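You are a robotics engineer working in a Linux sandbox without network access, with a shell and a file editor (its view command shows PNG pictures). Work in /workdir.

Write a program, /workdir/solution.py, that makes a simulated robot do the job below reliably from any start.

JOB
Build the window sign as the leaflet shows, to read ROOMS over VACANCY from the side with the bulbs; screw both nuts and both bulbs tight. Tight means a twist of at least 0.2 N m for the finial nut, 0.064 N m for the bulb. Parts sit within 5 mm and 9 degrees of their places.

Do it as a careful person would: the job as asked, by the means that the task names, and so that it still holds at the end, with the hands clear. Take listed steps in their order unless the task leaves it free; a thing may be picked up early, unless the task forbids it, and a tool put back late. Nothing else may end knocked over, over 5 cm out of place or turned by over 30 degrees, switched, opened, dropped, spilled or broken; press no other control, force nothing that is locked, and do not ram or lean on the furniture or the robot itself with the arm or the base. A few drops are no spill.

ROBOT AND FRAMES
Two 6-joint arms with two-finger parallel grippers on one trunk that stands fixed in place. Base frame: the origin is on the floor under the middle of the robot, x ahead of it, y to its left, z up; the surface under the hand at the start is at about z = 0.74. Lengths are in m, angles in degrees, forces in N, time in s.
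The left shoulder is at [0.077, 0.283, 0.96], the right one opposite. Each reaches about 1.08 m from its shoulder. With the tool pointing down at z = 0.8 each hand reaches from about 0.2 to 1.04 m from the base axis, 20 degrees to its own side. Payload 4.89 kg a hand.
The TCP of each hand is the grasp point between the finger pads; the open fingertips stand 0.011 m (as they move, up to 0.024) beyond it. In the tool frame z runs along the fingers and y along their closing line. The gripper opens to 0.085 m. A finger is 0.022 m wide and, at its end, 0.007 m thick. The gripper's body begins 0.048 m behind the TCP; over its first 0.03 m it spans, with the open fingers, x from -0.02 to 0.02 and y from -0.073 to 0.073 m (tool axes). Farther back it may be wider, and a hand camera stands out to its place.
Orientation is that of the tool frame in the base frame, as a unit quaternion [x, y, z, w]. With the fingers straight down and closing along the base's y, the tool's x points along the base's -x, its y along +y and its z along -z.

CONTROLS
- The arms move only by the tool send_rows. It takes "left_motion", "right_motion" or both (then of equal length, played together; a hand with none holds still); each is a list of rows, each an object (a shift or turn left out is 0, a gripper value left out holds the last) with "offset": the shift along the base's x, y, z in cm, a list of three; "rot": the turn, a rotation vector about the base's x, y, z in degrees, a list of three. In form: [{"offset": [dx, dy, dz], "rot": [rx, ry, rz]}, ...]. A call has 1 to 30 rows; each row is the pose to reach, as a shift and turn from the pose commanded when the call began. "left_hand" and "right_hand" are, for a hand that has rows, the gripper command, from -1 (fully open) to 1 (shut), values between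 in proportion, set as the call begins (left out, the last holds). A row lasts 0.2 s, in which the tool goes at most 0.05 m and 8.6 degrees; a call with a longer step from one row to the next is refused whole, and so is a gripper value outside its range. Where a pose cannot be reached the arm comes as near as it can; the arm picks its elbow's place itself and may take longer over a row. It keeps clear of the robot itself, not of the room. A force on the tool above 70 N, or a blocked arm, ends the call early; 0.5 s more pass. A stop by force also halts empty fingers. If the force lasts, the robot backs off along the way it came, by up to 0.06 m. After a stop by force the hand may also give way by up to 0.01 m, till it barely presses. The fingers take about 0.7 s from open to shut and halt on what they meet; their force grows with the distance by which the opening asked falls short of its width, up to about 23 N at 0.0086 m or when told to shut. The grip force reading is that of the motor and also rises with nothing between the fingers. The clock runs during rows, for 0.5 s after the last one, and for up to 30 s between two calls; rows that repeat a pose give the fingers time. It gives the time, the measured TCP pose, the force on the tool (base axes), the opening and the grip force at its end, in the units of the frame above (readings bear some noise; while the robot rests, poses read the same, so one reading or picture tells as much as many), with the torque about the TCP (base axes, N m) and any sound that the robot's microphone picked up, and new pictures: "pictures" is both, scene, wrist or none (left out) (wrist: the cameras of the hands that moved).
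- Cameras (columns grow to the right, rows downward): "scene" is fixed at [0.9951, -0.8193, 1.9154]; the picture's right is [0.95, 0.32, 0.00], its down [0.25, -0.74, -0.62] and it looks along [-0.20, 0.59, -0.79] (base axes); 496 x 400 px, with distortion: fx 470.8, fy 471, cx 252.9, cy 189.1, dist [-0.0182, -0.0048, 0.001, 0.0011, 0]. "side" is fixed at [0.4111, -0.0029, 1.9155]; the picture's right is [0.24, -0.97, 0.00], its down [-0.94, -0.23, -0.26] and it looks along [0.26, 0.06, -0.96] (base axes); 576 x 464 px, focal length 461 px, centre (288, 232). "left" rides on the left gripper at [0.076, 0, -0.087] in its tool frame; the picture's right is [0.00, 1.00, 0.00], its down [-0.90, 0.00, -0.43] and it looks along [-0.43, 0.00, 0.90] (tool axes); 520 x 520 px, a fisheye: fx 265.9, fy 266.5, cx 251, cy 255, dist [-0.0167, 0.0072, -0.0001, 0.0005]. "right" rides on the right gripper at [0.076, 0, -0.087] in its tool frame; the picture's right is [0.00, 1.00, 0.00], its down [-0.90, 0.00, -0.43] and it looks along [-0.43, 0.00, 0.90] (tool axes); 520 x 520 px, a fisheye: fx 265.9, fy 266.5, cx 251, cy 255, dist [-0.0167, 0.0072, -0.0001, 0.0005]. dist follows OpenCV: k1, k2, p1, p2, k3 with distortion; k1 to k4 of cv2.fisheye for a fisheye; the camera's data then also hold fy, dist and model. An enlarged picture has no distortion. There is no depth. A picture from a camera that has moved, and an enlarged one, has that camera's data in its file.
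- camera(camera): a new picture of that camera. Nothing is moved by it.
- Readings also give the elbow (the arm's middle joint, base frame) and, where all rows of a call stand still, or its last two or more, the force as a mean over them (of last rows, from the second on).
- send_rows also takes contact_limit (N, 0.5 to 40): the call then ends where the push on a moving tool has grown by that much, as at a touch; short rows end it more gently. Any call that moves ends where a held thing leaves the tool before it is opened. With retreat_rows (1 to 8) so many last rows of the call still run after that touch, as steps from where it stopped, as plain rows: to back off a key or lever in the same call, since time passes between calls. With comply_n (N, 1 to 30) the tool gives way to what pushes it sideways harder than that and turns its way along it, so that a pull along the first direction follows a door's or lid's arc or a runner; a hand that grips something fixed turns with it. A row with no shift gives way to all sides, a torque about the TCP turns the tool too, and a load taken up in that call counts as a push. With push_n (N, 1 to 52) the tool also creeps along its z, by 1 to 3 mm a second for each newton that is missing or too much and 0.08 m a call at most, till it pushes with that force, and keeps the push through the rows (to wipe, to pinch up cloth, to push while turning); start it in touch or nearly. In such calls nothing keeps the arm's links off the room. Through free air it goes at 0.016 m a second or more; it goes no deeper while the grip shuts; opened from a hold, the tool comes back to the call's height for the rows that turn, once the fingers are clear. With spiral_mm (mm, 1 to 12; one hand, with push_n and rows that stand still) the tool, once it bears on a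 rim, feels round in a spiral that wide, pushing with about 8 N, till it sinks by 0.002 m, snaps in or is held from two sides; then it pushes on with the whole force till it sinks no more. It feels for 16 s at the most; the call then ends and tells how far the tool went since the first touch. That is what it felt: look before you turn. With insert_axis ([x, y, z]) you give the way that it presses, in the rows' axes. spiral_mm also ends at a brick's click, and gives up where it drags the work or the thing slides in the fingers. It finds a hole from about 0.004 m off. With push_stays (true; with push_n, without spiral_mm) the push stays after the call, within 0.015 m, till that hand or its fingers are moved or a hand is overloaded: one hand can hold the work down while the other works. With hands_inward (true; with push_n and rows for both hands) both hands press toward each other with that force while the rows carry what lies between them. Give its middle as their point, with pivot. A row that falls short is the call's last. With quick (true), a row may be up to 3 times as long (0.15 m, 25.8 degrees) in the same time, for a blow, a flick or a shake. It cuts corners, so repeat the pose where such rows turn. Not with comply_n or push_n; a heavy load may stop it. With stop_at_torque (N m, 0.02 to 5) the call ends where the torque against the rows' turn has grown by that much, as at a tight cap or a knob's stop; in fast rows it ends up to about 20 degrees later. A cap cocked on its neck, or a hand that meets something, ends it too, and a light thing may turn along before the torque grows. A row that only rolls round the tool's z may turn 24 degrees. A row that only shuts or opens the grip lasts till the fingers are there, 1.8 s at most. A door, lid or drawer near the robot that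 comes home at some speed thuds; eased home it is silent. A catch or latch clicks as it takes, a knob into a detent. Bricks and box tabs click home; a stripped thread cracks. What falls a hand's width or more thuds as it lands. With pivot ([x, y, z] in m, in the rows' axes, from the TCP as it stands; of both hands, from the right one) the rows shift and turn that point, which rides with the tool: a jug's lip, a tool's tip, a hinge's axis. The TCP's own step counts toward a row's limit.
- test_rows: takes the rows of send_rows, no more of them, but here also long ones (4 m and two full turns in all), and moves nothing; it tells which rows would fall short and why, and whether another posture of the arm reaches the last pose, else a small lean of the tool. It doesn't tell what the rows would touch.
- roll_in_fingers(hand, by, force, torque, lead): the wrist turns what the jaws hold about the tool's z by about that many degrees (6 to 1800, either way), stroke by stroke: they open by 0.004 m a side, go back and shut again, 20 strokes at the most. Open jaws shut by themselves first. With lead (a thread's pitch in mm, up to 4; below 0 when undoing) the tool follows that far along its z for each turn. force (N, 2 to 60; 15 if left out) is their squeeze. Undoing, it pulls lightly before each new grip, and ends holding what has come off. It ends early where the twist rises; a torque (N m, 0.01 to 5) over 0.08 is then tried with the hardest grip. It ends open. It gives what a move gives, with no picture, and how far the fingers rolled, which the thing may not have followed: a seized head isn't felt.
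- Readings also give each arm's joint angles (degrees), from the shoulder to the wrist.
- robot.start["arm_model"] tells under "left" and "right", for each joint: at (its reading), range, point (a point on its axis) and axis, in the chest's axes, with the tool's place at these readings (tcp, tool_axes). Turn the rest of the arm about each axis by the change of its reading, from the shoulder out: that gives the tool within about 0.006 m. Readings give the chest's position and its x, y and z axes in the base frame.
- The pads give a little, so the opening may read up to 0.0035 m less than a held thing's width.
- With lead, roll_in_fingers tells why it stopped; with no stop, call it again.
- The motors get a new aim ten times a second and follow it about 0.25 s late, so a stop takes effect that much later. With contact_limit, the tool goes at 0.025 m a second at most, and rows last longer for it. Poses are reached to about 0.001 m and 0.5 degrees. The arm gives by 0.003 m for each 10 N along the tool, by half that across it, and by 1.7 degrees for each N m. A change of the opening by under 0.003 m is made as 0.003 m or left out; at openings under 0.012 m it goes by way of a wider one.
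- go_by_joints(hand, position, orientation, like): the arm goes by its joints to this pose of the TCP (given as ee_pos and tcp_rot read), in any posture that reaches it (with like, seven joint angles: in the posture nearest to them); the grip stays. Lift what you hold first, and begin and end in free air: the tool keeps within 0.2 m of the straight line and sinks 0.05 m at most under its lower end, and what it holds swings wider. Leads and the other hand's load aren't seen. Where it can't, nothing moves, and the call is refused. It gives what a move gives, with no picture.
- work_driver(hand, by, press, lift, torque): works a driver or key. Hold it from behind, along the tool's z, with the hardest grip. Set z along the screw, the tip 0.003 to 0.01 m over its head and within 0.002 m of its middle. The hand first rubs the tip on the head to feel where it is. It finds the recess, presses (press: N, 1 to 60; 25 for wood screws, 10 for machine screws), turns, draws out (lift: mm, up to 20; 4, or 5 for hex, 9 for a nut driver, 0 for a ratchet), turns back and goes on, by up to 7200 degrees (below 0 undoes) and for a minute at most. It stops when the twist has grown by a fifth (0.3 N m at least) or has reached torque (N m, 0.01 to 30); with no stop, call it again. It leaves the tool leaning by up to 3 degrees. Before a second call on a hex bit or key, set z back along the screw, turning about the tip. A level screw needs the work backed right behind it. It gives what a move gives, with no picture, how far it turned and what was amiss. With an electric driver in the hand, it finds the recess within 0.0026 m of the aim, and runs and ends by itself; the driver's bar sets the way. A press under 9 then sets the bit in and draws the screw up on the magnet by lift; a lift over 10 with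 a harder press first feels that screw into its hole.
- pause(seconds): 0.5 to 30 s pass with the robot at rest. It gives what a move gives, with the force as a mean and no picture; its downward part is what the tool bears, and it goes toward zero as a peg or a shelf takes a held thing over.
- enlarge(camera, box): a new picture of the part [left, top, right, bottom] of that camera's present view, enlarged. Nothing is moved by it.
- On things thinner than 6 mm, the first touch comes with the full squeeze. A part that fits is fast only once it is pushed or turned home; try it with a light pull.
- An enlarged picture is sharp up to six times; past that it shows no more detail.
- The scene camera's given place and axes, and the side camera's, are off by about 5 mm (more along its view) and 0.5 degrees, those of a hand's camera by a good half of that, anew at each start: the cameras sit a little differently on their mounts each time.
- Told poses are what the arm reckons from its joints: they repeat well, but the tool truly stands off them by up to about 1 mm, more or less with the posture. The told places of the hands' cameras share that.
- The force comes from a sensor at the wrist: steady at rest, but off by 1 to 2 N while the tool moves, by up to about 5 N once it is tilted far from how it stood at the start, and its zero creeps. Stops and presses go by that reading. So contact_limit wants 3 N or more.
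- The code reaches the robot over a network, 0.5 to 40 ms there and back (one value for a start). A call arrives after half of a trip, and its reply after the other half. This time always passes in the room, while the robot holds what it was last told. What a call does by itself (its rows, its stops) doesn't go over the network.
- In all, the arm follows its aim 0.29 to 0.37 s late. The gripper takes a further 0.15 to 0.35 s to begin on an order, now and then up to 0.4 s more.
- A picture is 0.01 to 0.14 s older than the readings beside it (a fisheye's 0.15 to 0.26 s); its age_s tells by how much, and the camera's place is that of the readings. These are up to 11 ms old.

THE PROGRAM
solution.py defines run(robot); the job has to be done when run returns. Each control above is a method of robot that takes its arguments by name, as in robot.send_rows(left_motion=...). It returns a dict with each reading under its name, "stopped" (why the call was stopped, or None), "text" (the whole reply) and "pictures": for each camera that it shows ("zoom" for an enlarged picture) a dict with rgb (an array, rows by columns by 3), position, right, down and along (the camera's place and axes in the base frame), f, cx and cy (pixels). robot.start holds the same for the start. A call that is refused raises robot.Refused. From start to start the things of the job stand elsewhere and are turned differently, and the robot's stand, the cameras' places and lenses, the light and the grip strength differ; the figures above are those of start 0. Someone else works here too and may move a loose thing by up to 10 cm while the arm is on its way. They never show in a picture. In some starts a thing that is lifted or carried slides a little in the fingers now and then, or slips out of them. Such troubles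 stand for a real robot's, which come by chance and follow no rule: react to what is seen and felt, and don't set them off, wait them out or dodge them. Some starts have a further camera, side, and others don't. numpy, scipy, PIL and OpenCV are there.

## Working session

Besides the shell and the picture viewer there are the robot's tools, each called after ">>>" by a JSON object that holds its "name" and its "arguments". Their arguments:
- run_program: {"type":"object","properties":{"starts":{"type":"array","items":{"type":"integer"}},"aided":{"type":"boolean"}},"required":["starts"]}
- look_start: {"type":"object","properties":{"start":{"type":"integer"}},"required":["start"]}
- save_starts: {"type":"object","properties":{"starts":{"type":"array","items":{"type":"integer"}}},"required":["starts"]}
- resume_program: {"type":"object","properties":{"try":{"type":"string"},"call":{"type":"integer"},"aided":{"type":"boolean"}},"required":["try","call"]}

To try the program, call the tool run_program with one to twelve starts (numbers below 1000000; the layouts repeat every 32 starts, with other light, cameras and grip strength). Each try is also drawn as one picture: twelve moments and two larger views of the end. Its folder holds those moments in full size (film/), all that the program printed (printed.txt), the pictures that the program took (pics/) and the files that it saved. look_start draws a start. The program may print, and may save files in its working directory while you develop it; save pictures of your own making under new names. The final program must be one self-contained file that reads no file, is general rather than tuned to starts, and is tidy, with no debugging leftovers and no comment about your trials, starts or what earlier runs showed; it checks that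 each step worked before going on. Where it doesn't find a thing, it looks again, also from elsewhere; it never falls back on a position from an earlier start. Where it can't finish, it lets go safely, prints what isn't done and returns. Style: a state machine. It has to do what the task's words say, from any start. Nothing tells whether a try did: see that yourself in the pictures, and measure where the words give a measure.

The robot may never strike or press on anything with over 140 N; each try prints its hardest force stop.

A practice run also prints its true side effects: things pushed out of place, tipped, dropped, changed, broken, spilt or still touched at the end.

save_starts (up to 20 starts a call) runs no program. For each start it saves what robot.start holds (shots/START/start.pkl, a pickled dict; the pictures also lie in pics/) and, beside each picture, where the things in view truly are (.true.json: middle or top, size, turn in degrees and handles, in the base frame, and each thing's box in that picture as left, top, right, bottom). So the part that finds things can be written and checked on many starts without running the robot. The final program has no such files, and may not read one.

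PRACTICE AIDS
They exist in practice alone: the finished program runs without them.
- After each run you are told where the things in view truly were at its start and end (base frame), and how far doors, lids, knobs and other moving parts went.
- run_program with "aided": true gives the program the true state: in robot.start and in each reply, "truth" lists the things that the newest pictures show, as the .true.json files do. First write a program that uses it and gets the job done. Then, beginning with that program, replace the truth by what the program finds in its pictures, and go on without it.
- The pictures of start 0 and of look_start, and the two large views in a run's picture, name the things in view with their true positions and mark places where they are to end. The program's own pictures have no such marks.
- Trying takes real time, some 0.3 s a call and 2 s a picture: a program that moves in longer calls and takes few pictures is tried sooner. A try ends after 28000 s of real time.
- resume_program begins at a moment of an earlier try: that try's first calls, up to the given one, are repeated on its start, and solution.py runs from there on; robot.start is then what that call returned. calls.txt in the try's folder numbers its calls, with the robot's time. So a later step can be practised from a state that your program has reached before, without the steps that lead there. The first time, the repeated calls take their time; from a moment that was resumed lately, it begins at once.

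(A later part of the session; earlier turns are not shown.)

>>> {"name": "run_program", "arguments": {"starts": [40,41,42,43,44,45], "aided": true}}

```text
start 40: the program ran to its end; ended at 1383 s after 704 calls; force stops 0; side effects: none; picture: runs/025_start40/film.png
truly, at the start (base frame, m): sign foot middle [0.808, -0.136, 0.803], turned -91.0 degrees; letter v tile middle [0.604, -0.077, 0.772], turned -118.0 degrees; letter a tile middle [0.679, 0.303, 0.772], turned -75.0 degrees; letter c tile middle [0.689, 0.194, 0.772], turned -10.0 degrees; letter a tile middle [0.865, 0.294, 0.772], turned -79.0 degrees; letter n tile middle [0.536, 0.307, 0.772], turned -7.0 degrees; letter c tile middle [0.896, 0.193, 0.772], turned 67.0 degrees; letter y tile middle [0.662, 0.409, 0.772], turned 16.0 degrees; top rail middle [0.539, -0.123, 0.75], turned -93.0 degrees; rooms board middle [0.94, -0.5, 0.786], turned -106.0 degrees; pillar middle [0.598, -0.161, 0.773], turned -177.0 degrees; pillar middle [0.596, -0.36, 0.773], turned 115.0 degrees; finial nut middle [0.655, -0.629, 0.754], turned 47.0 degrees; bulb middle [0.694, -0.322, 0.752], turned -38.0 degrees; finial nut middle [0.518, -0.359, 0.754], turned -6.0 degrees; bulb middle [0.823, -0.453, 0.752], turned -147.0 degrees
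truly, at the end (base frame, m): sign foot middle [0.808, -0.136, 0.803], turned -91.0 degrees; letter v tile middle [0.83, -0.002, 0.8], turned -91.0 degrees; letter a tile middle [0.829, -0.046, 0.8], turned -92.0 degrees; letter c tile middle [0.824, -0.227, 0.8], turned -91.0 degrees; letter a tile middle [0.827, -0.137, 0.8], turned -92.0 degrees; letter n tile middle [0.826, -0.182, 0.8], turned -91.0 degrees; letter c tile middle [0.828, -0.092, 0.8], turned -91.0 degrees; letter y tile middle [0.824, -0.272, 0.8], turned -92.0 degrees; top rail middle [0.539, -0.123, 0.75], turned -93.0 degrees; rooms board middle [0.94, -0.5, 0.786], turned -106.0 degrees; pillar middle [0.792, 0.007, 0.801], turned 165.0 degrees; pillar middle [0.823, -0.319, 0.801], turned 64.0 degrees; finial nut middle [0.655, -0.629, 0.754], turned 47.0 degrees; bulb middle [0.771, -0.317, 0.801], turned 12.0 degrees; finial nut middle [0.518, -0.359, 0.754], turned -6.0 degrees; bulb middle [0.78, 0.047, 0.801], turned 173.0 degrees
[79] approach: dropped (injected)
[376] approach: dropped (injected)
[530] approach: dropped (injected)
[539] inspect: the left pillar does not sit
[554] examine: the pillar is not where it was
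[569] examine: the pillar is not where it was
[584] examine: the pillar is not where it was
[599] examine: the pillar is not where it was
[614] examine: the pillar is not where it was
[629] examine: the pillar is not where it was
[644] examine: the pillar is not where it was
[659] examine: the pillar is not where it was
[674] examine: the pillar is not where it was
[689] examine: the pillar is not where it was
[704] examine: the pillar is not where it was
[704] halted
real 837 calls 704 pics 247

start 41: the program ran to its end; ended at 1343 s after 766 calls; force stops 0; side effects: none; picture: runs/025_start41/film.png
truly, at the start (base frame, m): sign foot middle [0.692, 0.009, 0.803], turned -94.0 degrees; letter v tile middle [0.805, 0.101, 0.772], turned -24.0 degrees; letter a tile middle [0.794, 0.204, 0.772], turned -79.0 degrees; letter c tile middle [0.507, 0.542, 0.772], turned -143.0 degrees; letter a tile middle [0.464, 0.288, 0.772], turned 135.0 degrees; letter n tile middle [0.584, 0.05, 0.772], turned 168.0 degrees; letter c tile middle [0.485, 0.439, 0.772], turned -67.0 degrees; letter y tile middle [0.595, 0.496, 0.772], turned 75.0 degrees; top rail middle [0.511, -0.073, 0.75], turned -96.0 degrees; rooms board middle [0.857, -0.341, 0.786], turned -80.0 degrees; pillar middle [0.51, -0.342, 0.773], turned -52.0 degrees; pillar middle [0.691, -0.414, 0.773], turned 70.0 degrees; finial nut middle [0.681, -0.252, 0.754], turned 50.0 degrees; bulb middle [0.558, -0.518, 0.752], turned -85.0 degrees; finial nut middle [0.496, -0.457, 0.754], turned 134.0 degrees; bulb middle [0.639, -0.504, 0.752], turned -106.0 degrees
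truly, at the end (base frame, m): sign foot middle [0.691, 0.009, 0.803], turned -94.0 degrees; letter v tile middle [0.72, 0.142, 0.8], turned -94.0 degrees; letter a tile middle [0.71, 0.009, 0.8], turned -94.0 degrees; letter c tile middle [0.713, 0.053, 0.8], turned -94.0 degrees; letter a tile middle [0.717, 0.099, 0.8], turned -94.0 degrees; letter n tile middle [0.707, -0.036, 0.8], turned -94.0 degrees; letter c tile middle [0.704, -0.082, 0.8], turned -94.0 degrees; letter y tile middle [0.702, -0.127, 0.8], turned -94.0 degrees; top rail middle [0.711, 0.008, 0.844], turned -94.0 degrees; rooms board middle [0.795, -0.262, 0.778], turned -85.0 degrees; pillar middle [0.699, -0.174, 0.801], turned -148.0 degrees; pillar middle [0.724, 0.189, 0.801], turned -13.0 degrees; finial nut middle [0.724, 0.19, 0.876], turned 9.0 degrees; bulb middle [0.647, -0.17, 0.801], turned 163.0 degrees; finial nut middle [0.699, -0.173, 0.876], turned -173.0 degrees; bulb middle [0.672, 0.193, 0.801], turned -123.0 degrees
[75] approach: dropped (injected)
[289] approach: dropped (injected)
[403] approach: dropped (injected)
[495] approach: dropped (injected)
[553] approach: dropped (injected)
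[636] approach: dropped (injected)
[653] examine: the board is not where it was
[668] examine: the board is not where it was
[682] examine: the board is not where it was
[696] examine: the board is not where it was
[710] examine: the board is not where it was
[724] examine: the board is not where it was
[738] examine: the board is not where it was
[752] examine: the board is not where it was
[766] examine: the board is not where it was
[766] halted
real 856 calls 766 pics 275

start 42: the program ran to its end; ended at 2257 s after 1104 calls; force stops 0; side effects: none; picture: runs/025_start42/film.png
truly, at the start (base frame, m): sign foot middle [0.899, -0.121, 0.803], turned -92.0 degrees; letter v tile middle [0.941, 0.216, 0.772], turned -23.0 degrees; letter a tile middle [0.715, -0.103, 0.772], turned -51.0 degrees; letter c tile middle [0.64, 0.12, 0.772], turned 152.0 degrees; letter a tile middle [0.932, 0.16, 0.772], turned 72.0 degrees; letter n tile middle [0.812, 0.329, 0.772], turned 137.0 degrees; letter c tile middle [0.8, 0.122, 0.772], turned -151.0 degrees; letter y tile middle [0.806, 0.255, 0.772], turned -76.0 degrees; top rail middle [0.657, -0.12, 0.75], turned -89.0 degrees; rooms board middle [0.869, -0.472, 0.786], turned -97.0 degrees; pillar middle [0.695, -0.44, 0.773], turned 150.0 degrees; pillar middle [0.717, -0.181, 0.773], turned -64.0 degrees; finial nut middle [0.765, -0.465, 0.754], turned -46.0 degrees; bulb middle [0.712, -0.632, 0.752], turned 15.0 degrees; finial nut middle [1.0, -0.377, 0.754], turned -97.0 degrees; bulb middle [0.777, -0.372, 0.752], turned -31.0 degrees
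truly, at the end (base frame, m): sign foot middle [0.848, -0.113, 0.803], turned -92.0 degrees; letter v tile middle [0.872, 0.02, 0.8], turned -92.0 degrees; letter a tile middle [0.867, -0.114, 0.8], turned -91.0 degrees; letter c tile middle [0.869, -0.068, 0.8], turned -92.0 degrees; letter a tile middle [0.871, -0.025, 0.8], turned -92.0 degrees; letter n tile middle [0.865, -0.158, 0.8], turned -92.0 degrees; letter c tile middle [0.865, -0.205, 0.8], turned -92.0 degrees; letter y tile middle [0.863, -0.249, 0.8], turned -92.0 degrees; top rail middle [0.869, -0.113, 0.844], turned -92.0 degrees; rooms board middle [0.832, -0.241, 0.804], turned -90.0 degrees; pillar middle [0.861, -0.296, 0.801], turned 101.0 degrees; pillar middle [0.874, 0.067, 0.801], turned 59.0 degrees; finial nut middle [0.862, -0.296, 0.876], turned 51.0 degrees; bulb middle [0.81, -0.294, 0.801], turned -76.0 degrees; finial nut middle [0.874, 0.068, 0.876], turned -116.0 degrees; bulb middle [0.822, 0.07, 0.801], turned -53.0 degrees
[140] approach: dropped (injected)
[211] inspect: the left bulb does not sit
[258] inspect: the left bulb does not sit
[531] approach: dropped (injected)
[675] approach: dropped (injected)
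[736] approach: dropped (injected)
[827] approach: dropped (injected)
[845] pick: the nut is not where it was
[906] approach: dropped (injected)
[1103] Stopping: not found: board
[1104] Not done: board
real 1405 calls 1104 pics 372

start 43: the program ran to its end; ended at 537 s after 211 calls; force stops 0; side effects: sign bulb on the floor; picture: runs/025_start43/film.png
truly, at the start (base frame, m): sign foot middle [0.837, 0.026, 0.803], turned -87.0 degrees; letter v tile middle [0.913, 0.295, 0.772], turned -11.0 degrees; letter a tile middle [0.737, 0.063, 0.772], turned 97.0 degrees; letter c tile middle [0.601, 0.407, 0.772], turned -170.0 degrees; letter a tile middle [0.583, 0.349, 0.772], turned 118.0 degrees; letter n tile middle [0.736, 0.241, 0.772], turned 118.0 degrees; letter c tile middle [0.952, -0.083, 0.772], turned -177.0 degrees; letter y tile middle [0.917, 0.407, 0.772], turned -140.0 degrees; top rail middle [0.649, -0.051, 0.75], turned -94.0 degrees; rooms board middle [0.866, -0.323, 0.786], turned -91.0 degrees; pillar middle [0.956, -0.229, 0.773], turned -156.0 degrees; pillar middle [0.572, -0.277, 0.773], turned 13.0 degrees; finial nut middle [0.672, -0.328, 0.754], turned 141.0 degrees; bulb middle [0.79, -0.397, 0.752], turned -28.0 degrees; finial nut middle [0.563, -0.158, 0.754], turned 45.0 degrees; bulb middle [0.683, -0.452, 0.752], turned -130.0 degrees
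truly, at the end (base frame, m): sign foot middle [0.837, 0.026, 0.803], turned -87.0 degrees; letter v tile middle [0.913, 0.295, 0.772], turned -11.0 degrees; letter a tile middle [0.737, 0.063, 0.772], turned 97.0 degrees; letter c tile middle [0.601, 0.407, 0.772], turned -170.0 degrees; letter a tile middle [0.583, 0.349, 0.772], turned 118.0 degrees; letter n tile middle [0.736, 0.241, 0.772], turned 118.0 degrees; letter c tile middle [0.952, -0.083, 0.772], turned -177.0 degrees; letter y tile middle [0.917, 0.407, 0.772], turned -140.0 degrees; top rail middle [0.649, -0.051, 0.75], turned -94.0 degrees; rooms board middle [0.866, -0.323, 0.786], turned -91.0 degrees; pillar middle [0.956, -0.229, 0.773], turned -156.0 degrees; pillar middle [0.572, -0.277, 0.773], turned 13.0 degrees; finial nut middle [0.672, -0.328, 0.754], turned 141.0 degrees; bulb middle [0.79, -0.397, 0.752], turned -28.0 degrees; finial nut middle [0.563, -0.158, 0.754], turned 45.0 degrees; bulb middle [0.592, -0.322, 0.012], turned 73.0 degrees
[75] approach: dropped (injected)
[210] Stopping: not found: bulb
[211] Not done: left bulb, right bulb, tile V, tile A, tile C, tile A, tile N, tile C, tile Y, left pillar, right pillar, rail, left nut, right nut, board
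real 396 calls 211 pics 78

start 44: the program ran to its end; ended at 1824 s after 962 calls; force stops 0; side effects: none; picture: runs/025_start44/film.png
truly, at the start (base frame, m): sign foot middle [0.797, 0.004, 0.803], turned -93.0 degrees; letter v tile middle [1.011, 0.288, 0.772], turned -14.0 degrees; letter a tile middle [0.668, 0.21, 0.772], turned 47.0 degrees; letter c tile middle [0.903, 0.457, 0.772], turned -132.0 degrees; letter a tile middle [0.756, 0.409, 0.772], turned -28.0 degrees; letter n tile middle [0.772, 0.561, 0.772], turned -59.0 degrees; letter c tile middle [0.952, 0.265, 0.772], turned -68.0 degrees; letter y tile middle [0.906, 0.17, 0.772], turned 32.0 degrees; top rail middle [0.585, 0.027, 0.75], turned -90.0 degrees; rooms board middle [0.925, -0.348, 0.786], turned -95.0 degrees; pillar middle [0.85, -0.315, 0.773], turned 146.0 degrees; pillar middle [0.9, -0.201, 0.773], turned 96.0 degrees; finial nut middle [0.694, -0.015, 0.754], turned 86.0 degrees; bulb middle [0.715, -0.284, 0.752], turned -126.0 degrees; finial nut middle [0.796, -0.321, 0.754], turned -106.0 degrees; bulb middle [0.628, -0.018, 0.752], turned -174.0 degrees
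truly, at the end (base frame, m): sign foot middle [0.797, 0.004, 0.803], turned -92.0 degrees; letter v tile middle [0.822, 0.137, 0.8], turned -93.0 degrees; letter a tile middle [0.816, 0.002, 0.8], turned -93.0 degrees; letter c tile middle [0.819, 0.048, 0.8], turned -92.0 degrees; letter a tile middle [0.82, 0.093, 0.8], turned -92.0 degrees; letter n tile middle [0.814, -0.043, 0.8], turned -92.0 degrees; letter c tile middle [0.812, -0.087, 0.8], turned -92.0 degrees; letter y tile middle [0.811, -0.132, 0.8], turned -93.0 degrees; top rail middle [0.908, -0.162, 0.75], turned -98.0 degrees; rooms board middle [0.938, -0.349, 0.785], turned -96.0 degrees; pillar middle [0.809, -0.18, 0.801], turned 87.0 degrees; pillar middle [0.825, 0.185, 0.801], turned -175.0 degrees; finial nut middle [0.694, -0.014, 0.754], turned 85.0 degrees; bulb middle [0.757, -0.177, 0.801], turned 126.0 degrees; finial nut middle [0.796, -0.321, 0.754], turned -106.0 degrees; bulb middle [0.773, 0.187, 0.801], turned 112.0 degrees
[97] approach: dropped (injected)
[306] deliver: stopped in row 18 (right hand): the held thing left the tool; the commanded pose is now the measured one
[362] approach: dropped (injected)
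[723] approach: dropped (injected)
[813] approach: dropped (injected)
[938] insert: the rail does not go into its seat
[949] Stopping: row 1 steps farther than a row can; nothing moved
[962] Not done: rail, left nut, right nut, board
real 1121 calls 962 pics 303

start 45: the program ran to its end; ended at 1392 s after 626 calls; force stops 0; side effects: sign tile is still touched; picture: runs/025_start45/film.png
truly, at the start (base frame, m): sign foot middle [0.693, -0.026, 0.803], turned -89.0 degrees; letter v tile middle [0.708, 0.451, 0.772], turned 123.0 degrees; letter a tile middle [0.483, 0.214, 0.772], turned -43.0 degrees; letter c tile middle [0.649, 0.25, 0.772], turned 171.0 degrees; letter a tile middle [0.575, 0.455, 0.772], turned -14.0 degrees; letter n tile middle [0.835, 0.218, 0.772], turned 112.0 degrees; letter c tile middle [0.671, 0.296, 0.772], turned 83.0 degrees; letter y tile middle [0.497, 0.398, 0.772], turned 118.0 degrees; top rail middle [0.538, -0.025, 0.75], turned -109.0 degrees; rooms board middle [0.768, -0.385, 0.786], turned -90.0 degrees; pillar middle [0.827, -0.306, 0.773], turned 137.0 degrees; pillar middle [0.68, -0.267, 0.773], turned -160.0 degrees; finial nut middle [0.814, -0.074, 0.754], turned -38.0 degrees; bulb middle [0.699, -0.324, 0.752], turned 133.0 degrees; finial nut middle [0.624, -0.547, 0.754], turned 69.0 degrees; bulb middle [0.839, -0.375, 0.752], turned -77.0 degrees
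truly, at the end (base frame, m): sign foot middle [0.693, -0.026, 0.803], turned -89.0 degrees; letter v tile middle [0.708, 0.451, 0.772], turned 123.0 degrees; letter a tile middle [0.713, -0.025, 0.8], turned -89.0 degrees; letter c tile middle [0.649, 0.25, 0.772], turned 171.0 degrees; letter a tile middle [0.575, 0.455, 0.772], turned -14.0 degrees; letter n tile middle [0.835, 0.218, 0.772], turned 112.0 degrees; letter c tile middle [0.671, 0.296, 0.772], turned 83.0 degrees; letter y tile middle [0.549, -0.285, 0.805], turned 105.0 degrees; top rail middle [0.538, -0.025, 0.75], turned -109.0 degrees; rooms board middle [0.768, -0.385, 0.786], turned -90.0 degrees; pillar middle [0.827, -0.306, 0.773], turned 137.0 degrees; pillar middle [0.68, -0.267, 0.773], turned -160.0 degrees; finial nut middle [0.814, -0.074, 0.754], turned -38.0 degrees; bulb middle [0.663, -0.208, 0.801], turned 118.0 degrees; finial nut middle [0.624, -0.547, 0.754], turned 69.0 degrees; bulb middle [0.659, 0.156, 0.801], turned -43.0 degrees
[143] approach: dropped (injected)
[164] pick: the fingers missed the bulb
[191] pick: the fingers missed the bulb
[212] pick: the fingers missed the bulb
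[243] examine: the bulb is not where it was
[271] pick: the bulb is not where it was
[290] pick: the fingers missed the bulb
[309] pick: the fingers missed the bulb
[328] pick: the fingers missed the bulb
[347] pick: the fingers missed the bulb
[366] pick: the fingers missed the bulb
[385] pick: the fingers missed the bulb
[404] pick: the fingers missed the bulb
[510] approach: dropped (injected)
[626] set_down: there is no free way for the hand
[626] halted
real 970 calls 626 pics 220
```

```bash
cd /workdir && python sm.py 025 | grep -v "dropped (inj\|SOUND\|lowered 8[5-7]" | cut -c1-150
```

```text
== 025_start40 @704 p247 t1383 r837 recover pillar 
        " | TRUE 78 bulb [687 -247 752] -115.00 93
        " | note DROP bulb None [712.21 -322.23 871.71]
   @105 p35 approach bulb | sight foot [3.23 -0.27 0.02] 0.03 0.90
   @276 p99 pick tile C | regard [-0.21 0.89 -0.75] [-0.16 0.07 0.12] 0.63 0.63 13.60
   @343 p122 plan tile | plan left None 1.96 pick (67.18,[-0 -0 0]) place [662 0 740] (0.00,[0 -0 0]) [0 0 36]
   @373 p130 approach tile C | TRUE 375 letter c tile [771 -106 775] -35.00 90
        " | note DROP tile C [828.95 -51.32 888.04]
   @376 p130 recover tile C | short of tile (([670 92 772],0.00),([1123 -312 772],0.00),([1126 -279 778],0.00),([663 25 778],0.00),([1072 -327 772],0.
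   @394 p137 plan tile | note plan B (left,64.00,90.00) 89.62
   @419 p143 plan tile C | plan right None 55.82 pick (0.29,[0.18 -30.12 0]) place [662 0 740] (-60.00,[51.96 30 -0]) [6.93 0 40]
   @429 p145 set_down tile C | regard [3.23 0.01 5.43] [0.06 15.49 -0.04] 0.69 0.77 13.60
   @432 p146 deliver tile C | regard [0.47 0.12 10.14] [0.1 15.65 -0.08] 0.66 0.82 13.60
        " | glance [-7.75 -0.7 -12.36] [0.01 -24.98 0.01] 0.94 31.63 6.13 T[14.6 0 -0.1] 0/6
   @527 p177 approach pillar | note DROP pillar None [803.25 18.63 933.15]
   @531 p177 inspect pillar | gauge left pillar [7.47 -0.89 31.94] [1.17 0.7 -12] 0.25
        " | gauge left pillar [4.84 5.31 19.84] [14.19 6.1 -0.15] 0.21
        " | gauge left pillar [8.98 10.86 15.57] [6.17 8.07 11.92] 0.14
        " | !! inspect: the left pillar does not sit
   @539 p181 recover pillar | short of pillar (([760 116 773],0.37),([623 110 773],0.26),([731 86 773],0.15),([843 -447 773],0.02))
   @548 p185 examine pillar | refit pillar [761.15 148.31 751.45] [-1.36 -0.08 0.43] [-0.82 0.02 1.75] 0.28 T[-32.2 141.2 -49.1] 165/0
        " | !! examine: the pillar is not where it was
   @564 p191 examine pillar | refit pillar [761.15 148.31 751.45] [0.1 0.1 -0.13] [0 -0 0.07] 0.21 T[-30.7 141.4 -49.7] 165/0
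        " | !! examine: the pillar is not where it was
   @579 p197 examine pillar | refit pillar [761.15 148.31 751.45] [0.12 -0.47 -0.4] [0.17 -0.01 0.21] 0.19 T[-30.7 140.8 -50] 165/0
        " | !! examine: the pillar is not where it was
   @594 p203 examine pillar | refit pillar [761.15 148.31 751.45] [0.42 -0.76 -0.42] [0.37 -0.02 -0.06] 0.18 T[-30.4 140.6 -50] 165/0
        " | !! examine: the pillar is not where it was
   @609 p209 examine pillar | refit pillar [761.15 148.31 751.45] [0.13 -0.47 -0.22] [-0.25 0.01 0.04] 0.19 T[-30.7 140.8 -49.8] 165/0
        " | !! examine: the pillar is not where it was
   @624 p215 examine pillar | refit pillar [761.15 148.31 751.45] [0.22 -0.27 -0.13] [-0.48 0.03 -0.16] 0.22 T[-30.6 141 -49.7] 165/0
        " | !! examine: the pillar is not where it was
   @639 p221 examine pillar | refit pillar [761.15 148.31 751.45] [0.42 -0.51 -0.43] [0.2 -0.01 -0.27] 0.17 T[-30.4 140.8 -50] 165/0
        " | !! examine: the pillar is not where it was
   @654 p227 examine pillar | refit pillar [761.15 148.31 751.45] [0.4 -0.82 -0.48] [0.43 -0.03 -0.28] 0.19 T[-30.4 140.5 -50] 165/0
        " | !! examine: the pillar is not where it was
   @669 p233 examine pillar | refit pillar [761.15 148.31 751.45] [-0.02 -0.97 -0.27] [0.03 -0 0.24] 0.22 T[-30.9 140.3 -49.8] 165/0
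        " | !! examine: the pillar is not where it was
   @684 p239 examine pillar | refit pillar [761.15 148.31 751.45] [0.3 -0.09 -0.33] [0.18 -0.01 -0.47] 0.16 T[-30.5 141.2 -49.9] 165/0
        " | !! examine: the pillar is not where it was
   @699 p245 examine pillar | refit pillar [761.15 148.31 751.45] [0.32 -0.47 -0.59] [0.03 -0 0.11] 0.19 T[-30.5 140.8 -50.1] 165/0
        " | !! examine: the pillar is not where it was
   @704 p247 recover pillar | !! halted
== 025_start41 @766 p275 t1344 r856 recover board 
        " | TRUE 74 bulb [514 242 752] -84.00 92
        " | note DROP bulb None [653.97 75.31 881.98]
   @197 p69 insert tile C | lowered 8.98
   @228 p80 insert tile C | lowered 8.00
        " | note DROP tile Y [652.28 -75.31 891.98]
   @289 p100 recover tile Y | short of tile (([846 -346 772],0.31),([903 -95 772],0.04),([900 -71 772],0.04),([871 -259 778],0.02),([878 -376 772],0.0
        " | TRUE 402 pillar [614 -250 773] -78.00 0
        " | note DROP pillar None [635.75 -228.47 922.48]
   @460 p162 insert pillar | lowered 98.65
   @492 p171 approach rail | note DROP rail None [545.83 -88.91 875.55]
        " | TRUE 552 finial nut [627 -229 754] -137.00 0
        " | note DROP nut None [634.58 -212.83 912.57]
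        " | TRUE 635 rooms board [797 -262 779] -85.00 3
        " | note DROP board None [787.14 -255.48 968.13]
   @646 p224 examine board | refit board [794.28 -263.06 785.87] [0.13 0.45 -0.13] [0 0 -0.22] 0.20 T[-0.6 -0.6 7.7] -85/0
        " | !! examine: the board is not where it was
   @663 p231 examine board | refit board [794.28 -263.06 785.87] [0.53 0.85 -0.06] [0 -0 0.28] 0.24 T[-0.2 -0.2 7.8] -85/0
        " | !! examine: the board is not where it was
   @677 p237 examine board | refit board [794.28 -263.06 785.87] [0.54 0.89 -0.03] [0 -0 -0] 0.25 T[-0.2 -0.2 7.8] -85/0
        " | !! examine: the board is not where it was
   @691 p243 examine board | refit board [794.28 -263.06 785.87] [0.71 1.25 -0.01] [0 -0 -0] 0.25 T[-0 0.2 7.9] -85/0
        " | !! examine: the board is not where it was
   @705 p249 examine board | refit board [794.28 -263.06 785.87] [0.54 1.21 -0.02] [0 -0 -0.01] 0.25 T[-0.2 0.2 7.9] -85/0
        " | !! examine: the board is not where it was
   @719 p255 examine board | refit board [794.28 -263.06 785.87] [0.3 0.53 -0.05] [0 -0 0.51] 0.25 T[-0.4 -0.5 7.8] -85/0
        " | !! examine: the board is not where it was
   @733 p261 examine board | refit board [794.28 -263.06 785.87] [0.18 0.58 -0.04] [0 -0 0.91] 0.24 T[-0.5 -0.5 7.8] -85/0
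        " | !! examine: the board is not where it was
   @747 p267 examine board | refit board [794.28 -263.06 785.87] [0.11 1.06 0] [0 -0 0.15] 0.25 T[-0.6 0 7.9] -85/0
        " | !! examine: the board is not where it was
   @761 p273 examine board | refit board [794.28 -263.06 785.87] [0.41 0.86 -0.04] [0 -0 0.41] 0.25 T[-0.3 -0.2 7.8] -85/0
        " | !! examine: the board is not where it was
   @766 p275 recover board | !! halted
== 025_start42 @1103 p372 t2231 r1399 take_stock board 
   @56 p21 draw_foot | shift [-55 10 0] right
   @68 p23 slide foot | slid [0.72 -1.51 0.02] -92.04 0.90 None
   @87 p29 approach bulb | sight foot [-0.22 3.05 0] 0.09 0.97
   @108 p38 plan bulb | plan right None 62.70 pick (51.98,[-2.24 1.75 0]) place [755.34 -396.38 753.72] (120.00,[-1.73 -1 0]) [4 0 30]
        " | TRUE 139 bulb [710 -65 753] -27.00 92
        " | note DROP bulb None [742.59 -8.45 886.05]
   @151 p50 examine bulb | refit bulb [720.16 -54.16 752.85] [-1.28 -0.05 -0] [0.02 -0.02 1.76] 0.51 T[7.9 10.8 0.8] -30/93
   @156 p52 plan bulb | plan left None 72.15 pick (54.27,[-10.53 7.57 0]) place [737.68 405 753.72] (-0.00,[-0 13 0]) [-3.86 0 31.04]
   @156 p52 pick bulb | refit bulb [718.88 -54.21 752.84] [0.12 0.94 0.72] [-0.41 0.31 -1.29] 0.41 T[8 11.7 1.6] -30/93
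        " | regard [-1.03 0.05 0.18] [-0 18.27 0] 0.28 0.50 24.70
   @166 p54 set_down bulb | regard [-0.11 -0.01 0.11] [-0 -0 -0] 0.54 0.54 24.70
   @175 p56 examine bulb | refit bulb [713 405 752.86] [2.45 0.52 -0.87] [0 0.05 -0.69] 0.37 T[10.5 1.5 -0] -85/93
   @179 p58 pick bulb | refit bulb [715.45 405.52 751.99] [2.09 -0.23 -0.72] [0.06 1.75 -0.99] 0.51 T[12.5 1.3 -0.7] -85/93
        " | regard [-0.59 0.19 -0.43] [-0 0.01 -0] 0.57 0.57 24.70
   @187 p60 approach bulb | regard [1.63 0.04 -1.7] [0.05 5.57 0.08] 0.60 0.71 24.70
   @201 p65 inspect bulb | gauge left bulb [-0.91 0.11 -4.32] [14.03 -22.67 2.3] 0.53
        " | gauge left bulb [-0.53 -0.39 -2.61] [12.87 -21.38 -0.38] 0.47
        " | gauge left bulb [-0.38 -0.05 -2.93] [12.6 -20 2.62] 0.51
        " | !! inspect: the left bulb does not sit
   @227 p75 pick bulb | refit bulb [823.89 69.83 789.25] [-0.52 0.42 0.95] [-1.39 -0.55 -0.96] 0.54 T[2.4 -3.7 -13.8] -145/153
        " | regard [0.14 0.07 -0.08] [0 0.03 -0] 0.41 0.41 24.70
   @236 p77 approach bulb | regard [0.16 0.24 -0.06] [0.01 0.02 -0] 0.53 0.53 24.70
   @241 p79 insert bulb | regard [-3.84 0.19 6.88] [-0.03 -20.66 -0.01] 0.50 0.58 24.70
        " | regard [1.46 0.01 -2.32] [-0.08 -5.38 -0.04] 0.53 0.81 24.70
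   @250 p82 inspect bulb | gauge left bulb [0.3 -3.57 -13.63] [19.38 1.39 -5.7] 0.33
        " | gauge left bulb [-0.32 -3.54 -9.05] [13.56 -3.01 -12.23] 0.23
        " | gauge left bulb [-4.63 0.04 -12.41] [14.33 -9.44 0.34] 0.19
        " | !! inspect: the left bulb does not sit
   @258 p86 recover bulb | short of bulb (([1108 346 753],0.00),([1121 345 753],0.00),([1121 346 753],0.00),([1121 331 753],0.00),([1121 337 753],0.00
   @316 p107 insert tile C | lowered 8.94
   @366 p125 pick tile C | regard [-6.53 -0.28 -2.1] [-0.03 -17.54 -0.03] 0.43 0.58 13.50
   @376 p127 deliver tile C | regard [0.17 -0.01 0.23] [0.03 -0.04 -0.01] 0.57 0.57 13.50
        " | glance [8.19 -0.13 1.93] [0 18.25 0] 0.88 31.30 0.98 T[7.4 0.5 4.6] -180/3
        " | regard [-0.21 -0.09 0.32] [0.01 -0 0.01] 0.51 0.51 13.50
   @382 p130 approach tile C | regard [0.13 -0.36 -0.02] [0.04 0.05 -0.08] 0.56 0.56 13.30
   @386 p132 insert tile C | regard [0.05 -0.1 0.17] [0.04 -0.14 -0.06] 0.52 0.52 13.30
        " | regard [-0.08 0.15 0] [0.04 -0.08 -0.04] 0.61 0.61 13.30
        " | lowered 7.97
        " | regard [0.07 -0.11 0.03] [0.05 0.03 -0.06] 0.61 0.61 13.30
   @406 p139 plan tile Y | plan left None 4.28 pick (-75.44,[-0 -0 0]) place [728 30 740] (0.00,[0 -0 0]) [0 0 36]
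   @459 p156 plan tile N | plan left None 73.65 pick (-42.85,[0 0 -0]) place [803 390 740] (60.00,[0 -0 0]) [0 0 36]
   @493 p166 insert tile N | lowered 9.70
        " | TRUE 530 letter a tile [1018 -1 747] 48.00 90
        " | note DROP tile A [865.71 152.94 892.01]
   @531 p176 recover tile A | short of tile (([1000 15 772],0.39),([998 18 778],0.38),([1000 -5 772],0.32),([1056 82 778],0.22),([1028 -149 772],0.08)
   @576 p193 plan tile A | plan left None 155.41 pick (-41.60,[-20.14 -22.65 0]) place [803 390 740] (90.00,[-60 0 0]) [0 -3.46 52]
        " | TRUE 674 pillar [762 -62 750] -92.00 90
        " | note DROP pillar None [815.54 -24.78 921.32]
   @675 p223 recover pillar | short of pillar (([722 217 773],0.42),([715 127 773],0.31),([715 176 773],0.31),([749 -61 773],0.30),([715 143 773],0.28
   @693 p229 pick pillar | refit pillar [762.58 -62.47 742.61] [-0.7 2.14 5.35] [-0.1 -2.31 1.31] 0.70 T[-0.1 1.7 -2] -92/90
        " | regard [-1.82 0.25 -2.44] [0.12 -0.61 0.2] 0.42 0.85 20.80
   @733 p242 approach rail | note DROP rail None [669.45 -87.87 881.41]
   @763 p252 insert rail | lowered 30.79
        " | TRUE 826 finial nut [946 -218 754] -86.00 0
        " | note DROP nut None [936.83 -189.8 892.35]
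   @843 p278 pick nut | TRUE 844 finial nut [1005 -212 754] -97.00 0
        " | refit nut [946.98 -217.61 754.49] [-0.28 0.05 0.12] [0 0 0.01] 0.08 T[-58.3 -5.6 0.6] -97/0
        " | !! pick: the nut is not where it was
   @845 p279 recover nut | gone ((nut,[947 -218 754]))
   @874 p289 insert nut | lowered 6.01
        " | note DROP board None [828.85 -233.47 968.9]
   @906 p298 recover board | short of board ()
   @922 p304 plan board | note plan B None 0.00
   @922 p304 draw_out board | note drag [0 45 0] right 40 4.45 [1.5 -0.3 4.1]
        " | short of board ()
        " | short of board (([818 -253 806],0.25),([817 -194 806],0.17),([814 -254 892],0.03),([779 -219 858],0.02),([828 -241 802],0.57),([83
   @939 p308 take_stock board | short of board ()
        " | short of board (([818 -188 806],0.14),([778 -227 858],0.06),([828 -206 798],0.43))
   @982 p324 take_stock board | short of board ()
        " | short of board (([843 -191 806],0.13),([792 -179 858],0.09),([809 -214 858],0.09),([791 -225 858],0.08),([794 -191 892],0.07),([77
   @1025 p340 take_stock board | short of board ()
        " | short of board (([831 -262 806],0.18),([827 -242 892],0.02),([827 -255 803],0.43))
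   @1065 p356 take_stock board | short of board ()
        " | short of board (([816 -194 806],0.21),([843 -324 892],0.16),([845 -240 892],0.16),([810 -274 858],0.13),([832 -380 892],0.12),([84
   @1103 p372 take_stock board | !! Stopping: not found: board
        " | !! Not done: board
== 025_start43 @210 p78 t524 r394 take_stock bulb 
        " | TRUE 74 bulb [557 -361 26] -107.00 149
        " | TRUE 75 bulb [592 -322 12] 73.00 93
        " | note DROP bulb None [701.54 -409.81 872.09]
   @75 p26 recover bulb | short of bulb (([862 -208 753],0.00),([874 -185 753],0.00),([809 -195 753],0.00),([991 -140 753],0.00),([971 -126 753],0.00)
        " | short of bulb (([862 -208 753],0.00),([874 -185 753],0.00),([991 -143 769],0.00),([954 -134 781],0.00),([809 -195 753],0.00),([979
   @87 p30 take_stock bulb | short of bulb (([832 268 753],0.00),([864 235 753],0.00),([1150 -314 753],0.00),([1144 -295 753],0.00),([959 566 753],0.0
        " | short of bulb (([832 268 753],0.00),([864 235 753],0.00),([1001 90 781],0.00),([1002 124 781],0.00),([1222 301 781],0.00),([1225 2
   @132 p46 take_stock bulb | short of bulb (([826 268 753],0.00),([814 254 753],0.00),([833 267 753],0.00),([1234 112 753],0.00),([1219 127 753],0.00
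        " | short of bulb (([799 -65 781],0.00),([1000 71 781],0.00),([1231 142 781],0.00),([813 -61 781],0.00),([1225 121 781],0.00),([802 -7
   @172 p62 take_stock bulb | short of bulb (([1210 196 753],0.00),([1198 199 753],0.00),([1201 211 753],0.00),([1231 205 753],0.00),([1231 220 753],0
        " | short of bulb (([898 6 781],0.00),([881 23 781],0.00),([883 -21 781],0.00),([1219 220 769],0.00),([1204 223 769],0.00),([1210 196 
   @210 p78 take_stock bulb | !! Stopping: not found: bulb
        " | !! Not done: left bulb, right bulb, tile V, tile A, tile C, tile A, tile N, tile C, tile Y, left pillar, right pillar, rail, left 
== 025_start44 @938 p298 t1772 r1095 recover rail 
   @63 p24 plan bulb | plan right None 188.90 pick (89.51,[3.09 14.96 -0]) place [701.38 87.34 753.72] (30.00,[1 -1.73 0]) [0 0 6]
   @63 p24 pick bulb | regard [3.9 0.54 0.29] [0 4.52 0.19] 0.36 0.96 10.90
        " | TRUE 96 bulb [706 -120 753] 102.00 90
        " | TRUE 97 bulb [707 -124 752] 105.00 93
        " | note DROP bulb None [677.04 -95.61 886.49]
   @113 p38 plan bulb | plan right None 79.27 pick (7.97,[-0.41 2.91 0]) place [620 -279.68 753.72] (90.00,[-2 -0 0]) [8 0 30]
   @209 p68 approach tile A | sight foot [-0.53 -5.6 0.06] 0.01 0.53
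   @214 p70 insert tile A | lowered 10.35
   @226 p73 deliver tile A | glance [-1.29 -0.04 1.36] [-0 0.4 -0] 0.92 31.38 0.66 T[1.2 -0.7 0.2] 180/1
   @240 p78 insert tile A | peck 1 [0.29 -0.46 -16.82] [0.07 -0.11 -0.02]
        " | lowered 10.58
   @252 p81 deliver tile A | glance [-1.46 0.17 2.96] [0 -0.02 0] 0.92 31.42 0.15 T[1.3 -0.3 2.1] 180/0
   @266 p86 insert tile A | peck 2 [0.41 -1.6 -17.43] [-0.4 0.1 -0.56]
        " | lowered 9.39
   @278 p89 deliver tile A | glance [-1.16 -0.05 1.18] [-0 0.56 -0] 0.91 31.28 0.27 T[1.2 -0.6 0.1] -180/0
   @292 p94 insert tile A | peck 3 [0.08 1.42 -17.12] [0.07 0.17 0.11]
        " | lowered 10.73
        " | TRUE 306 letter a tile [657 -60 773] 172.00 13
        " | !! deliver: stopped in row 18 (right hand): the held thing left the tool; the commanded pose is now the measured one
   @306 p97 recover tile A | TRUE 307 letter a tile [652 -34 747] 166.00 90
        " | short of tile (([642 -56 772],0.32),([909 -265 772],0.29),([642 -55 778],0.28),([659 -9 772],0.25),([636 -41 772],0.23),([661 -47 
   @323 p104 plan tile | plan left None 140.94 pick (-103.90,[-29.76 6.74 0]) place [650 -255 740] (-150.00,[30 -51.96 0]) [0 0 14]
   @358 p112 approach tile A | TRUE 361 letter a tile [772 -134 779] -75.00 99
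        " | note DROP tile A [816.08 -123.27 888.61]
   @362 p112 recover tile A | short of tile (([920 -364 778],0.31),([924 -322 772],0.22),([1007 -268 772],0.06),([959 -270 772],0.04),([972 -273 778],
   @379 p119 plan tile | note plan B (left,64.00,90.00) 80.45
   @409 p126 plan tile | plan right None 52.65 pick (-59.91,[38.98 22.39 -0]) place [650 -255 740] (-0.00,[-0 -45 0]) [-5.66 0 38.34]
   @432 p132 plan tile A | note plan B (right,40.00,90.00) 180.00
   @463 p140 approach tile A | sight foot [3.42 6.14 -0.15] 0.02 0.73
   @525 p164 insert tile N | regard [0.55 -0.02 2.79] [-0.01 2.39 0.03] 0.75 0.87 13.50
   @528 p166 deliver tile N | glance [-0.43 -0.53 -0.67] [0 -1.62 -0] 0.91 31.69 0.92 T[0.1 -0.1 0] -180/1
        " | TRUE 722 pillar [895 85 750] 97.00 90
        " | note DROP pillar None [824.43 145.99 938.4]
   @723 p235 recover pillar | short of pillar (([811 376 773],0.28),([675 286 773],0.25),([675 368 773],0.25),([886 86 773],0.24),([905 88 773],0.22),
   @742 p241 plan pillar | note plan B (left,20.90,90.00) 93.14
        " | TRUE 812 top rail [907 -170 750] -98.00 180
        " | TRUE 812 rooms board [938 -349 785] -96.00 20
        " | note DROP rail None [896.25 -196.79 915.58]
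   @813 p260 recover rail | gone ((board,[926 -347 786]))
        " | short of board (([949 -354 786],0.35))
   @829 p266 pick rail | regard [-0 0.54 0.84] [0.01 -0.18 -0.02] 0.61 0.61 32.00
   @838 p268 approach rail | regard [7.21 0.08 4.32] [0.01 -0.04 -0.08] 0.37 0.62 32.00
   @842 p270 insert rail | regard [-0 -0.01 0.17] [-0 0.06 0.06] 0.63 0.63 32.00
        " | regard [-0 -0 0.04] [-0 0.03 0] 0.62 0.62 32.00
        " | lowered 31.35
        " | regard [0 -0.01 -0.03] [-0 0.01 -0] 0.62 0.62 32.00
   @854 p273 approach rail | regard [0 0.02 -0.19] [0 -0.07 -0.05] 0.61 0.61 32.00
   @858 p275 insert rail | regard [-0 -0.02 0.15] [-0 0.04 0.06] 0.63 0.63 32.00
        " | regard [-0 -0.01 0.03] [-0 0.03 0] 0.63 0.63 32.00
        " | peck 1 [0.24 0.03 -40.14] [-0.22 0.22 -0.25]
        " | lowered 31.26
        " | regard [-0 0.02 0.03] [0 -0.13 -0.01] 0.63 0.63 32.00
   @870 p278 approach rail | regard [0 0.01 -0.19] [0 -0.09 -0.06] 0.61 0.61 32.00
   @874 p280 insert rail | regard [-0 -0.01 0.1] [-0 -0.01 0.05] 0.62 0.62 32.00
        " | regard [-0 -0.01 0.04] [0 -0.01 0] 0.63 0.63 32.00
        " | peck 2 [0.48 1.92 -39.65] [-0.02 -0.16 -0.23]
        " | lowered 30.71
        " | regard [0 0.01 -0.08] [0 -0.03 0.01] 0.63 0.63 32.00
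   @886 p283 approach rail | regard [-0 0.06 0.17] [0 0.08 -0.07] 0.62 0.62 32.00
   @890 p285 insert rail | regard [-0 -0.02 0.25] [-0 0.13 0.06] 0.62 0.62 32.00
        " | regard [-0 0.01 0.11] [-0 0.07 -0] 0.63 0.63 32.00
        " | peck 3 [-0.81 -2.59 -40.32] [-0.26 -0.17 0.06]
        " | lowered 31.65
        " | regard [-0 -0.04 0.06] [-0 -0.17 0] 0.64 0.64 32.00
   @904 p288 approach rail | regard [0 0.01 -0.2] [0 -0.13 -0.05] 0.62 0.62 32.00
   @908 p290 insert rail | regard [-0 -0.01 0.1] [-0 -0.02 0.05] 0.63 0.63 32.00
        " | regard [-0 -0.01 0.01] [-0 0.01 0.01] 0.63 0.63 32.00
        " | peck 4 [-2.45 -0.31 -40.48] [-0.34 -0.05 0.1]
        " | lowered 31.69
        " | regard [-0 0.02 0.05] [0 -0.23 0.01] 0.63 0.63 32.00
   @920 p293 approach rail | regard [0 0.01 -0.23] [0 -0.16 -0.05] 0.62 0.62 32.00
   @924 p295 insert rail | regard [-0 -0.02 0.08] [-0 -0.03 0.06] 0.63 0.63 32.00
        " | regard [-0 0.01 0] [-0 -0.01 -0.01] 0.63 0.63 32.00
        " | peck 5 [2.79 -0.56 -39.9] [-0.24 0.13 -0.07]
        " | lowered 31.21
        " | regard [0 -0 -0.01] [-0 -0.17 -0.01] 0.63 0.63 32.00
        " | !! insert: the rail does not go into its seat
   @938 p298 recover rail | !! Stopping: row 1 steps farther than a row can; nothing moved
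        " | regard [-0 -0.03 0.13] [-0 -0.04 0.01] 0.62 0.62 32.00
        " | !! Not done: rail, left nut, right nut, board
== 025_start45 @626 p220 t1392 r970 recover tile Y
   @94 p35 plan bulb | plan right None 78.88 pick (5.15,[14.66 4.34 -0]) place [565.66 -278.62 753.72] (-60.00,[1.73 1 -0]) [4 0 30]
   @118 p42 examine bulb | gone ((bulb,[578 -300 753]))
        " | TRUE 142 bulb [624 -13 752] 166.00 91
        " | note DROP bulb None [621.16 -56.78 873.02]
   @153 p54 examine bulb | refit bulb [621.31 -27.43 752.84] [-0.87 1.45 -0.86] [-0.09 -0.02 -5.93] 0.49 T[-3.6 -13 -0] 166/91
   @158 p56 plan bulb | plan right None 221.84 pick (-98.81,[6.66 -31.59 0]) place [587.68 -285 753.72] (-0.00,[-0 13 0]) [0 0 6]
   @158 p56 pick bulb | refit bulb [620.44 -25.98 751.98] [0.72 -0.7 -0.22] [0.53 -0.14 -0.97] 0.58 T[-2.8 -13.7 -0.2] 166/91
        " | !! pick: the fingers missed the bulb
   @164 p57 recover bulb | gone ((bulb,[621 -27 752]))
        " | short of bulb (([883 -167 753],0.00),([885 -148 753],0.00),([863 -164 753],0.00),([916 225 753],0.00),([788 -332 753],0.00),([901 
   @174 p61 examine bulb | refit bulb [619.33 -20.53 758.53] [0.24 0.35 -0.11] [-0.63 0.34 0.47] 0.46 T[-5.4 -11.2 6.4] 168/90
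   @185 p66 plan bulb | plan right None 196.71 pick (-114.89,[7.21 -3.35 0]) place [575.34 -306.38 753.72] (-60.00,[37.24 21.5 -0]) [0 0 6]
   @185 p66 pick bulb | refit bulb [619.57 -20.18 758.42] [1.52 -0.51 -2.85] [-0.22 0.23 1.49] 0.41 T[-3.9 -11.7 3.6] 168/90
        " | !! pick: the fingers missed the bulb
   @201 p71 examine bulb | refit bulb [621.08 -20.69 755.57] [-0.24 1.33 -0.19] [0.25 -0.55 -4.32] 0.50 T[-4.2 -10.4 3.4] 168/90
   @205 p73 plan bulb | plan right None 206.86 pick (-117.92,[7.18 -3.8 0]) place [575.34 -306.38 753.72] (-60.00,[37.24 21.5 -0]) [2.83 0 3.17]
   @205 p73 pick bulb | refit bulb [620.84 -19.36 755.37] [0.02 -0.76 0.5] [1 0.06 4.76] 0.42 T[-4.1 -11.1 3.9] 168/90
        " | !! pick: the fingers missed the bulb
   @222 p78 examine bulb | gone ((bulb,[621 -20 756]))
        " | short of bulb (([616 -24 753],0.39),([682 -302 753],0.00),([728 216 753],0.00),([709 206 753],0.00),([727 209 753],0.00),([802 -25
   @230 p82 examine bulb | refit bulb [623.27 -31.16 737.16] [3.97 0.28 -0.84] [0.06 -0.51 10.28] 0.18 T[2.2 -21.9 -15.7] 168/90
        " | !! examine: the bulb is not where it was
   @252 p91 examine bulb | gone ((bulb,[623 -31 737]))
        " | short of bulb (([882 222 753],0.00),([907 262 753],0.00),([876 198 753],0.00),([877 244 753],0.00),([884 261 753],0.00),([895 235 
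   @262 p95 examine bulb | refit bulb [619.84 -9.91 759.3] [0.72 -0.13 -0.46] [1.39 0.49 -3.11] 0.57 T[-4.4 -1 6.8] 168/90
   @267 p97 plan bulb | plan right None 196.94 pick (99.87,[5.26 0.92 -0]) place [575.34 -306.38 753.72] (-60.00,[24.25 14 -0]) [3.46 0 4]
   @267 p97 pick bulb | refit bulb [620.56 -10.04 758.84] [0.16 -0.64 -0.06] [0.13 0.3 -3.64] 0.31 T[-4.3 -1.7 6.8] 168/90
        " | !! pick: the bulb is not where it was
   @280 p102 examine bulb | refit bulb [620.56 -10.04 758.84] [0.63 -0.38 -0.35] [-0.14 0.41 -5.16] 0.57 T[-3.8 -1.4 6.5] 168/90
   @284 p104 plan bulb | plan right None 197.87 pick (94.42,[5.24 0.4 -0]) place [575.34 -306.38 753.72] (-60.00,[24.25 14 -0]) [3.46 0 4]
   @284 p104 pick bulb | refit bulb [621.18 -10.43 758.48] [0.14 0.01 -0.34] [-2.22 0.12 -2.52] 0.41 T[-3.7 -1.4 6.1] 168/90
        " | !! pick: the fingers missed the bulb
   @299 p109 examine bulb | refit bulb [621.33 -10.42 758.15] [-0.04 0.71 -0.42] [-1.28 -0.09 0.5] 0.58 T[-3.7 -0.7 5.7] 168/90
   @303 p111 plan bulb | plan right None 198.99 pick (92.26,[1.76 0.07 -0]) place [575.34 -306.38 753.72] (-60.00,[24.25 14 -0]) [3.46 0 4]
   @303 p111 pick bulb | refit bulb [621.29 -9.7 757.72] [0.31 -0.35 -0.48] [-2.15 0.15 -2.2] 0.37 T[-3.4 -1 5.2] 168/90
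        " | !! pick: the fingers missed the bulb
   @318 p116 examine bulb | refit bulb [621.6 -10.05 757.24] [0.05 0.63 -0.16] [-0.95 -0.05 0.72] 0.54 T[-3.3 -0.4 5.1] 168/90
   @322 p118 plan bulb | plan right None 208.09 pick (83.31,[-2.01 -12.98 0]) place [575.34 -306.38 753.72] (-60.00,[24.25 14 -0]) [3.46 0 4]
   @322 p118 pick bulb | refit bulb [621.65 -9.42 757.08] [0.71 -0.55 -1.43] [-1.3 0.18 -2.44] 0.54 T[-2.6 -1 3.6] 168/90
        " | !! pick: the fingers missed the bulb
   @337 p123 examine bulb | refit bulb [622.36 -9.96 755.65] [-0.25 0.73 0.01] [-1.06 -0.05 1.02] 0.54 T[-2.9 -0.2 3.7] 168/90
   @341 p125 plan bulb | plan right None 216.65 pick (82.11,[-4.66 -12.9 0]) place [575.34 -306.38 753.72] (-60.00,[24.25 14 -0]) [3.46 0 4]
   @341 p125 pick bulb | !! pick: the fingers missed the bulb
   @356 p130 examine bulb | refit bulb [622.47 -9.71 755.2] [-0.03 0.89 0.68] [-1.61 0.06 0.27] 0.59 T[-2.6 0.2 3.9] 168/90
   @360 p132 plan bulb | plan right None 223.06 pick (77.35,[4.33 -29.15 0]) place [587.68 -285 753.72] (-0.00,[-0 13 0]) [3.86 0 4.96]
   @360 p132 pick bulb | !! pick: the fingers missed the bulb
   @375 p137 examine bulb | refit bulb [623.02 -9.45 754.32] [0.1 0.71 0.24] [-1.12 0.12 -1.34] 0.57 T[-1.9 0.3 2.6] 168/90
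   @379 p139 plan bulb | plan right None 227.47 pick (77.31,[2.81 -29.09 0]) place [587.68 -285 753.72] (-0.00,[-0 13 0]) [3.86 0 4.96]
   @379 p139 pick bulb | !! pick: the fingers missed the bulb
   @394 p144 examine bulb | refit bulb [623.22 -9.15 754.06] [-0.29 0.44 0.42] [-0.9 0.09 -0.46] 0.56 T[-2.1 0.3 2.5] 168/90
   @398 p146 plan bulb | plan right None 228.07 pick (77.07,[0.39 -28.98 0]) place [587.68 -285 753.72] (-0.00,[-0 13 0]) [3.86 0 4.96]
   @398 p146 pick bulb | !! pick: the fingers missed the bulb
   @418 p153 plan bulb | note plan B None 106.65
   @418 p153 draw_out bulb | note drag [-31.82 -31.82 0] right 0 -2.86 [-0.6 0.1 3.3]
        " | TRUE 509 letter y tile [502 105 747] -43.00 90
        " | note DROP tile Y [577.11 122.99 891.34]
   @510 p183 recover tile Y | short of tile (([518 125 772],0.20),([505 89 778],0.18),([486 109 772],0.18),([519 106 772],0.17),([498 123 778],0.12),(
   @521 p187 examine tile | gone ((tile,[692 420 788]))
        " | short of tile (([510 174 778],0.25),([507 162 772],0.25),([505 143 778],0.24),([496 171 772],0.13))
   @531 p191 examine tile | gone ((tile,[929 543 852]))
        " | short of tile (([775 407 778],0.03),([744 530 778],0.01),([742 529 772],0.01),([742 529 772],0.01),([730 533 778],0.00),([720 283 
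   @541 p195 examine tile | gone ((tile,[831 259 795]))
   @552 p199 examine tile | gone ((tile,[534 128 778]))
        " | short of tile (([486 86 772],0.25),([485 106 772],0.24),([518 123 772],0.23),([504 88 772],0.21),([486 105 778],0.18),([789 174 77
   @570 p206 plan tile | plan left None 106.51 pick (-132.70,[-22.99 20.04 0]) place [548 -285 740] (-150.00,[30 -51.96 0]) [0 3.46 36]
   @595 p212 plan tile Y | note plan B (right,13.00,90.00) 180.00
   @618 p218 plan tile Y | plan right None 57.17 pick (-0.09,[-0.09 30.03 0]) place [548 -285 740] (-0.00,[-0 -60 0]) [-6.93 0 40]
   @626 p220 set_down tile Y | !! set_down: there is no free way for the hand
   @626 p220 recover tile Y | !! halted
```

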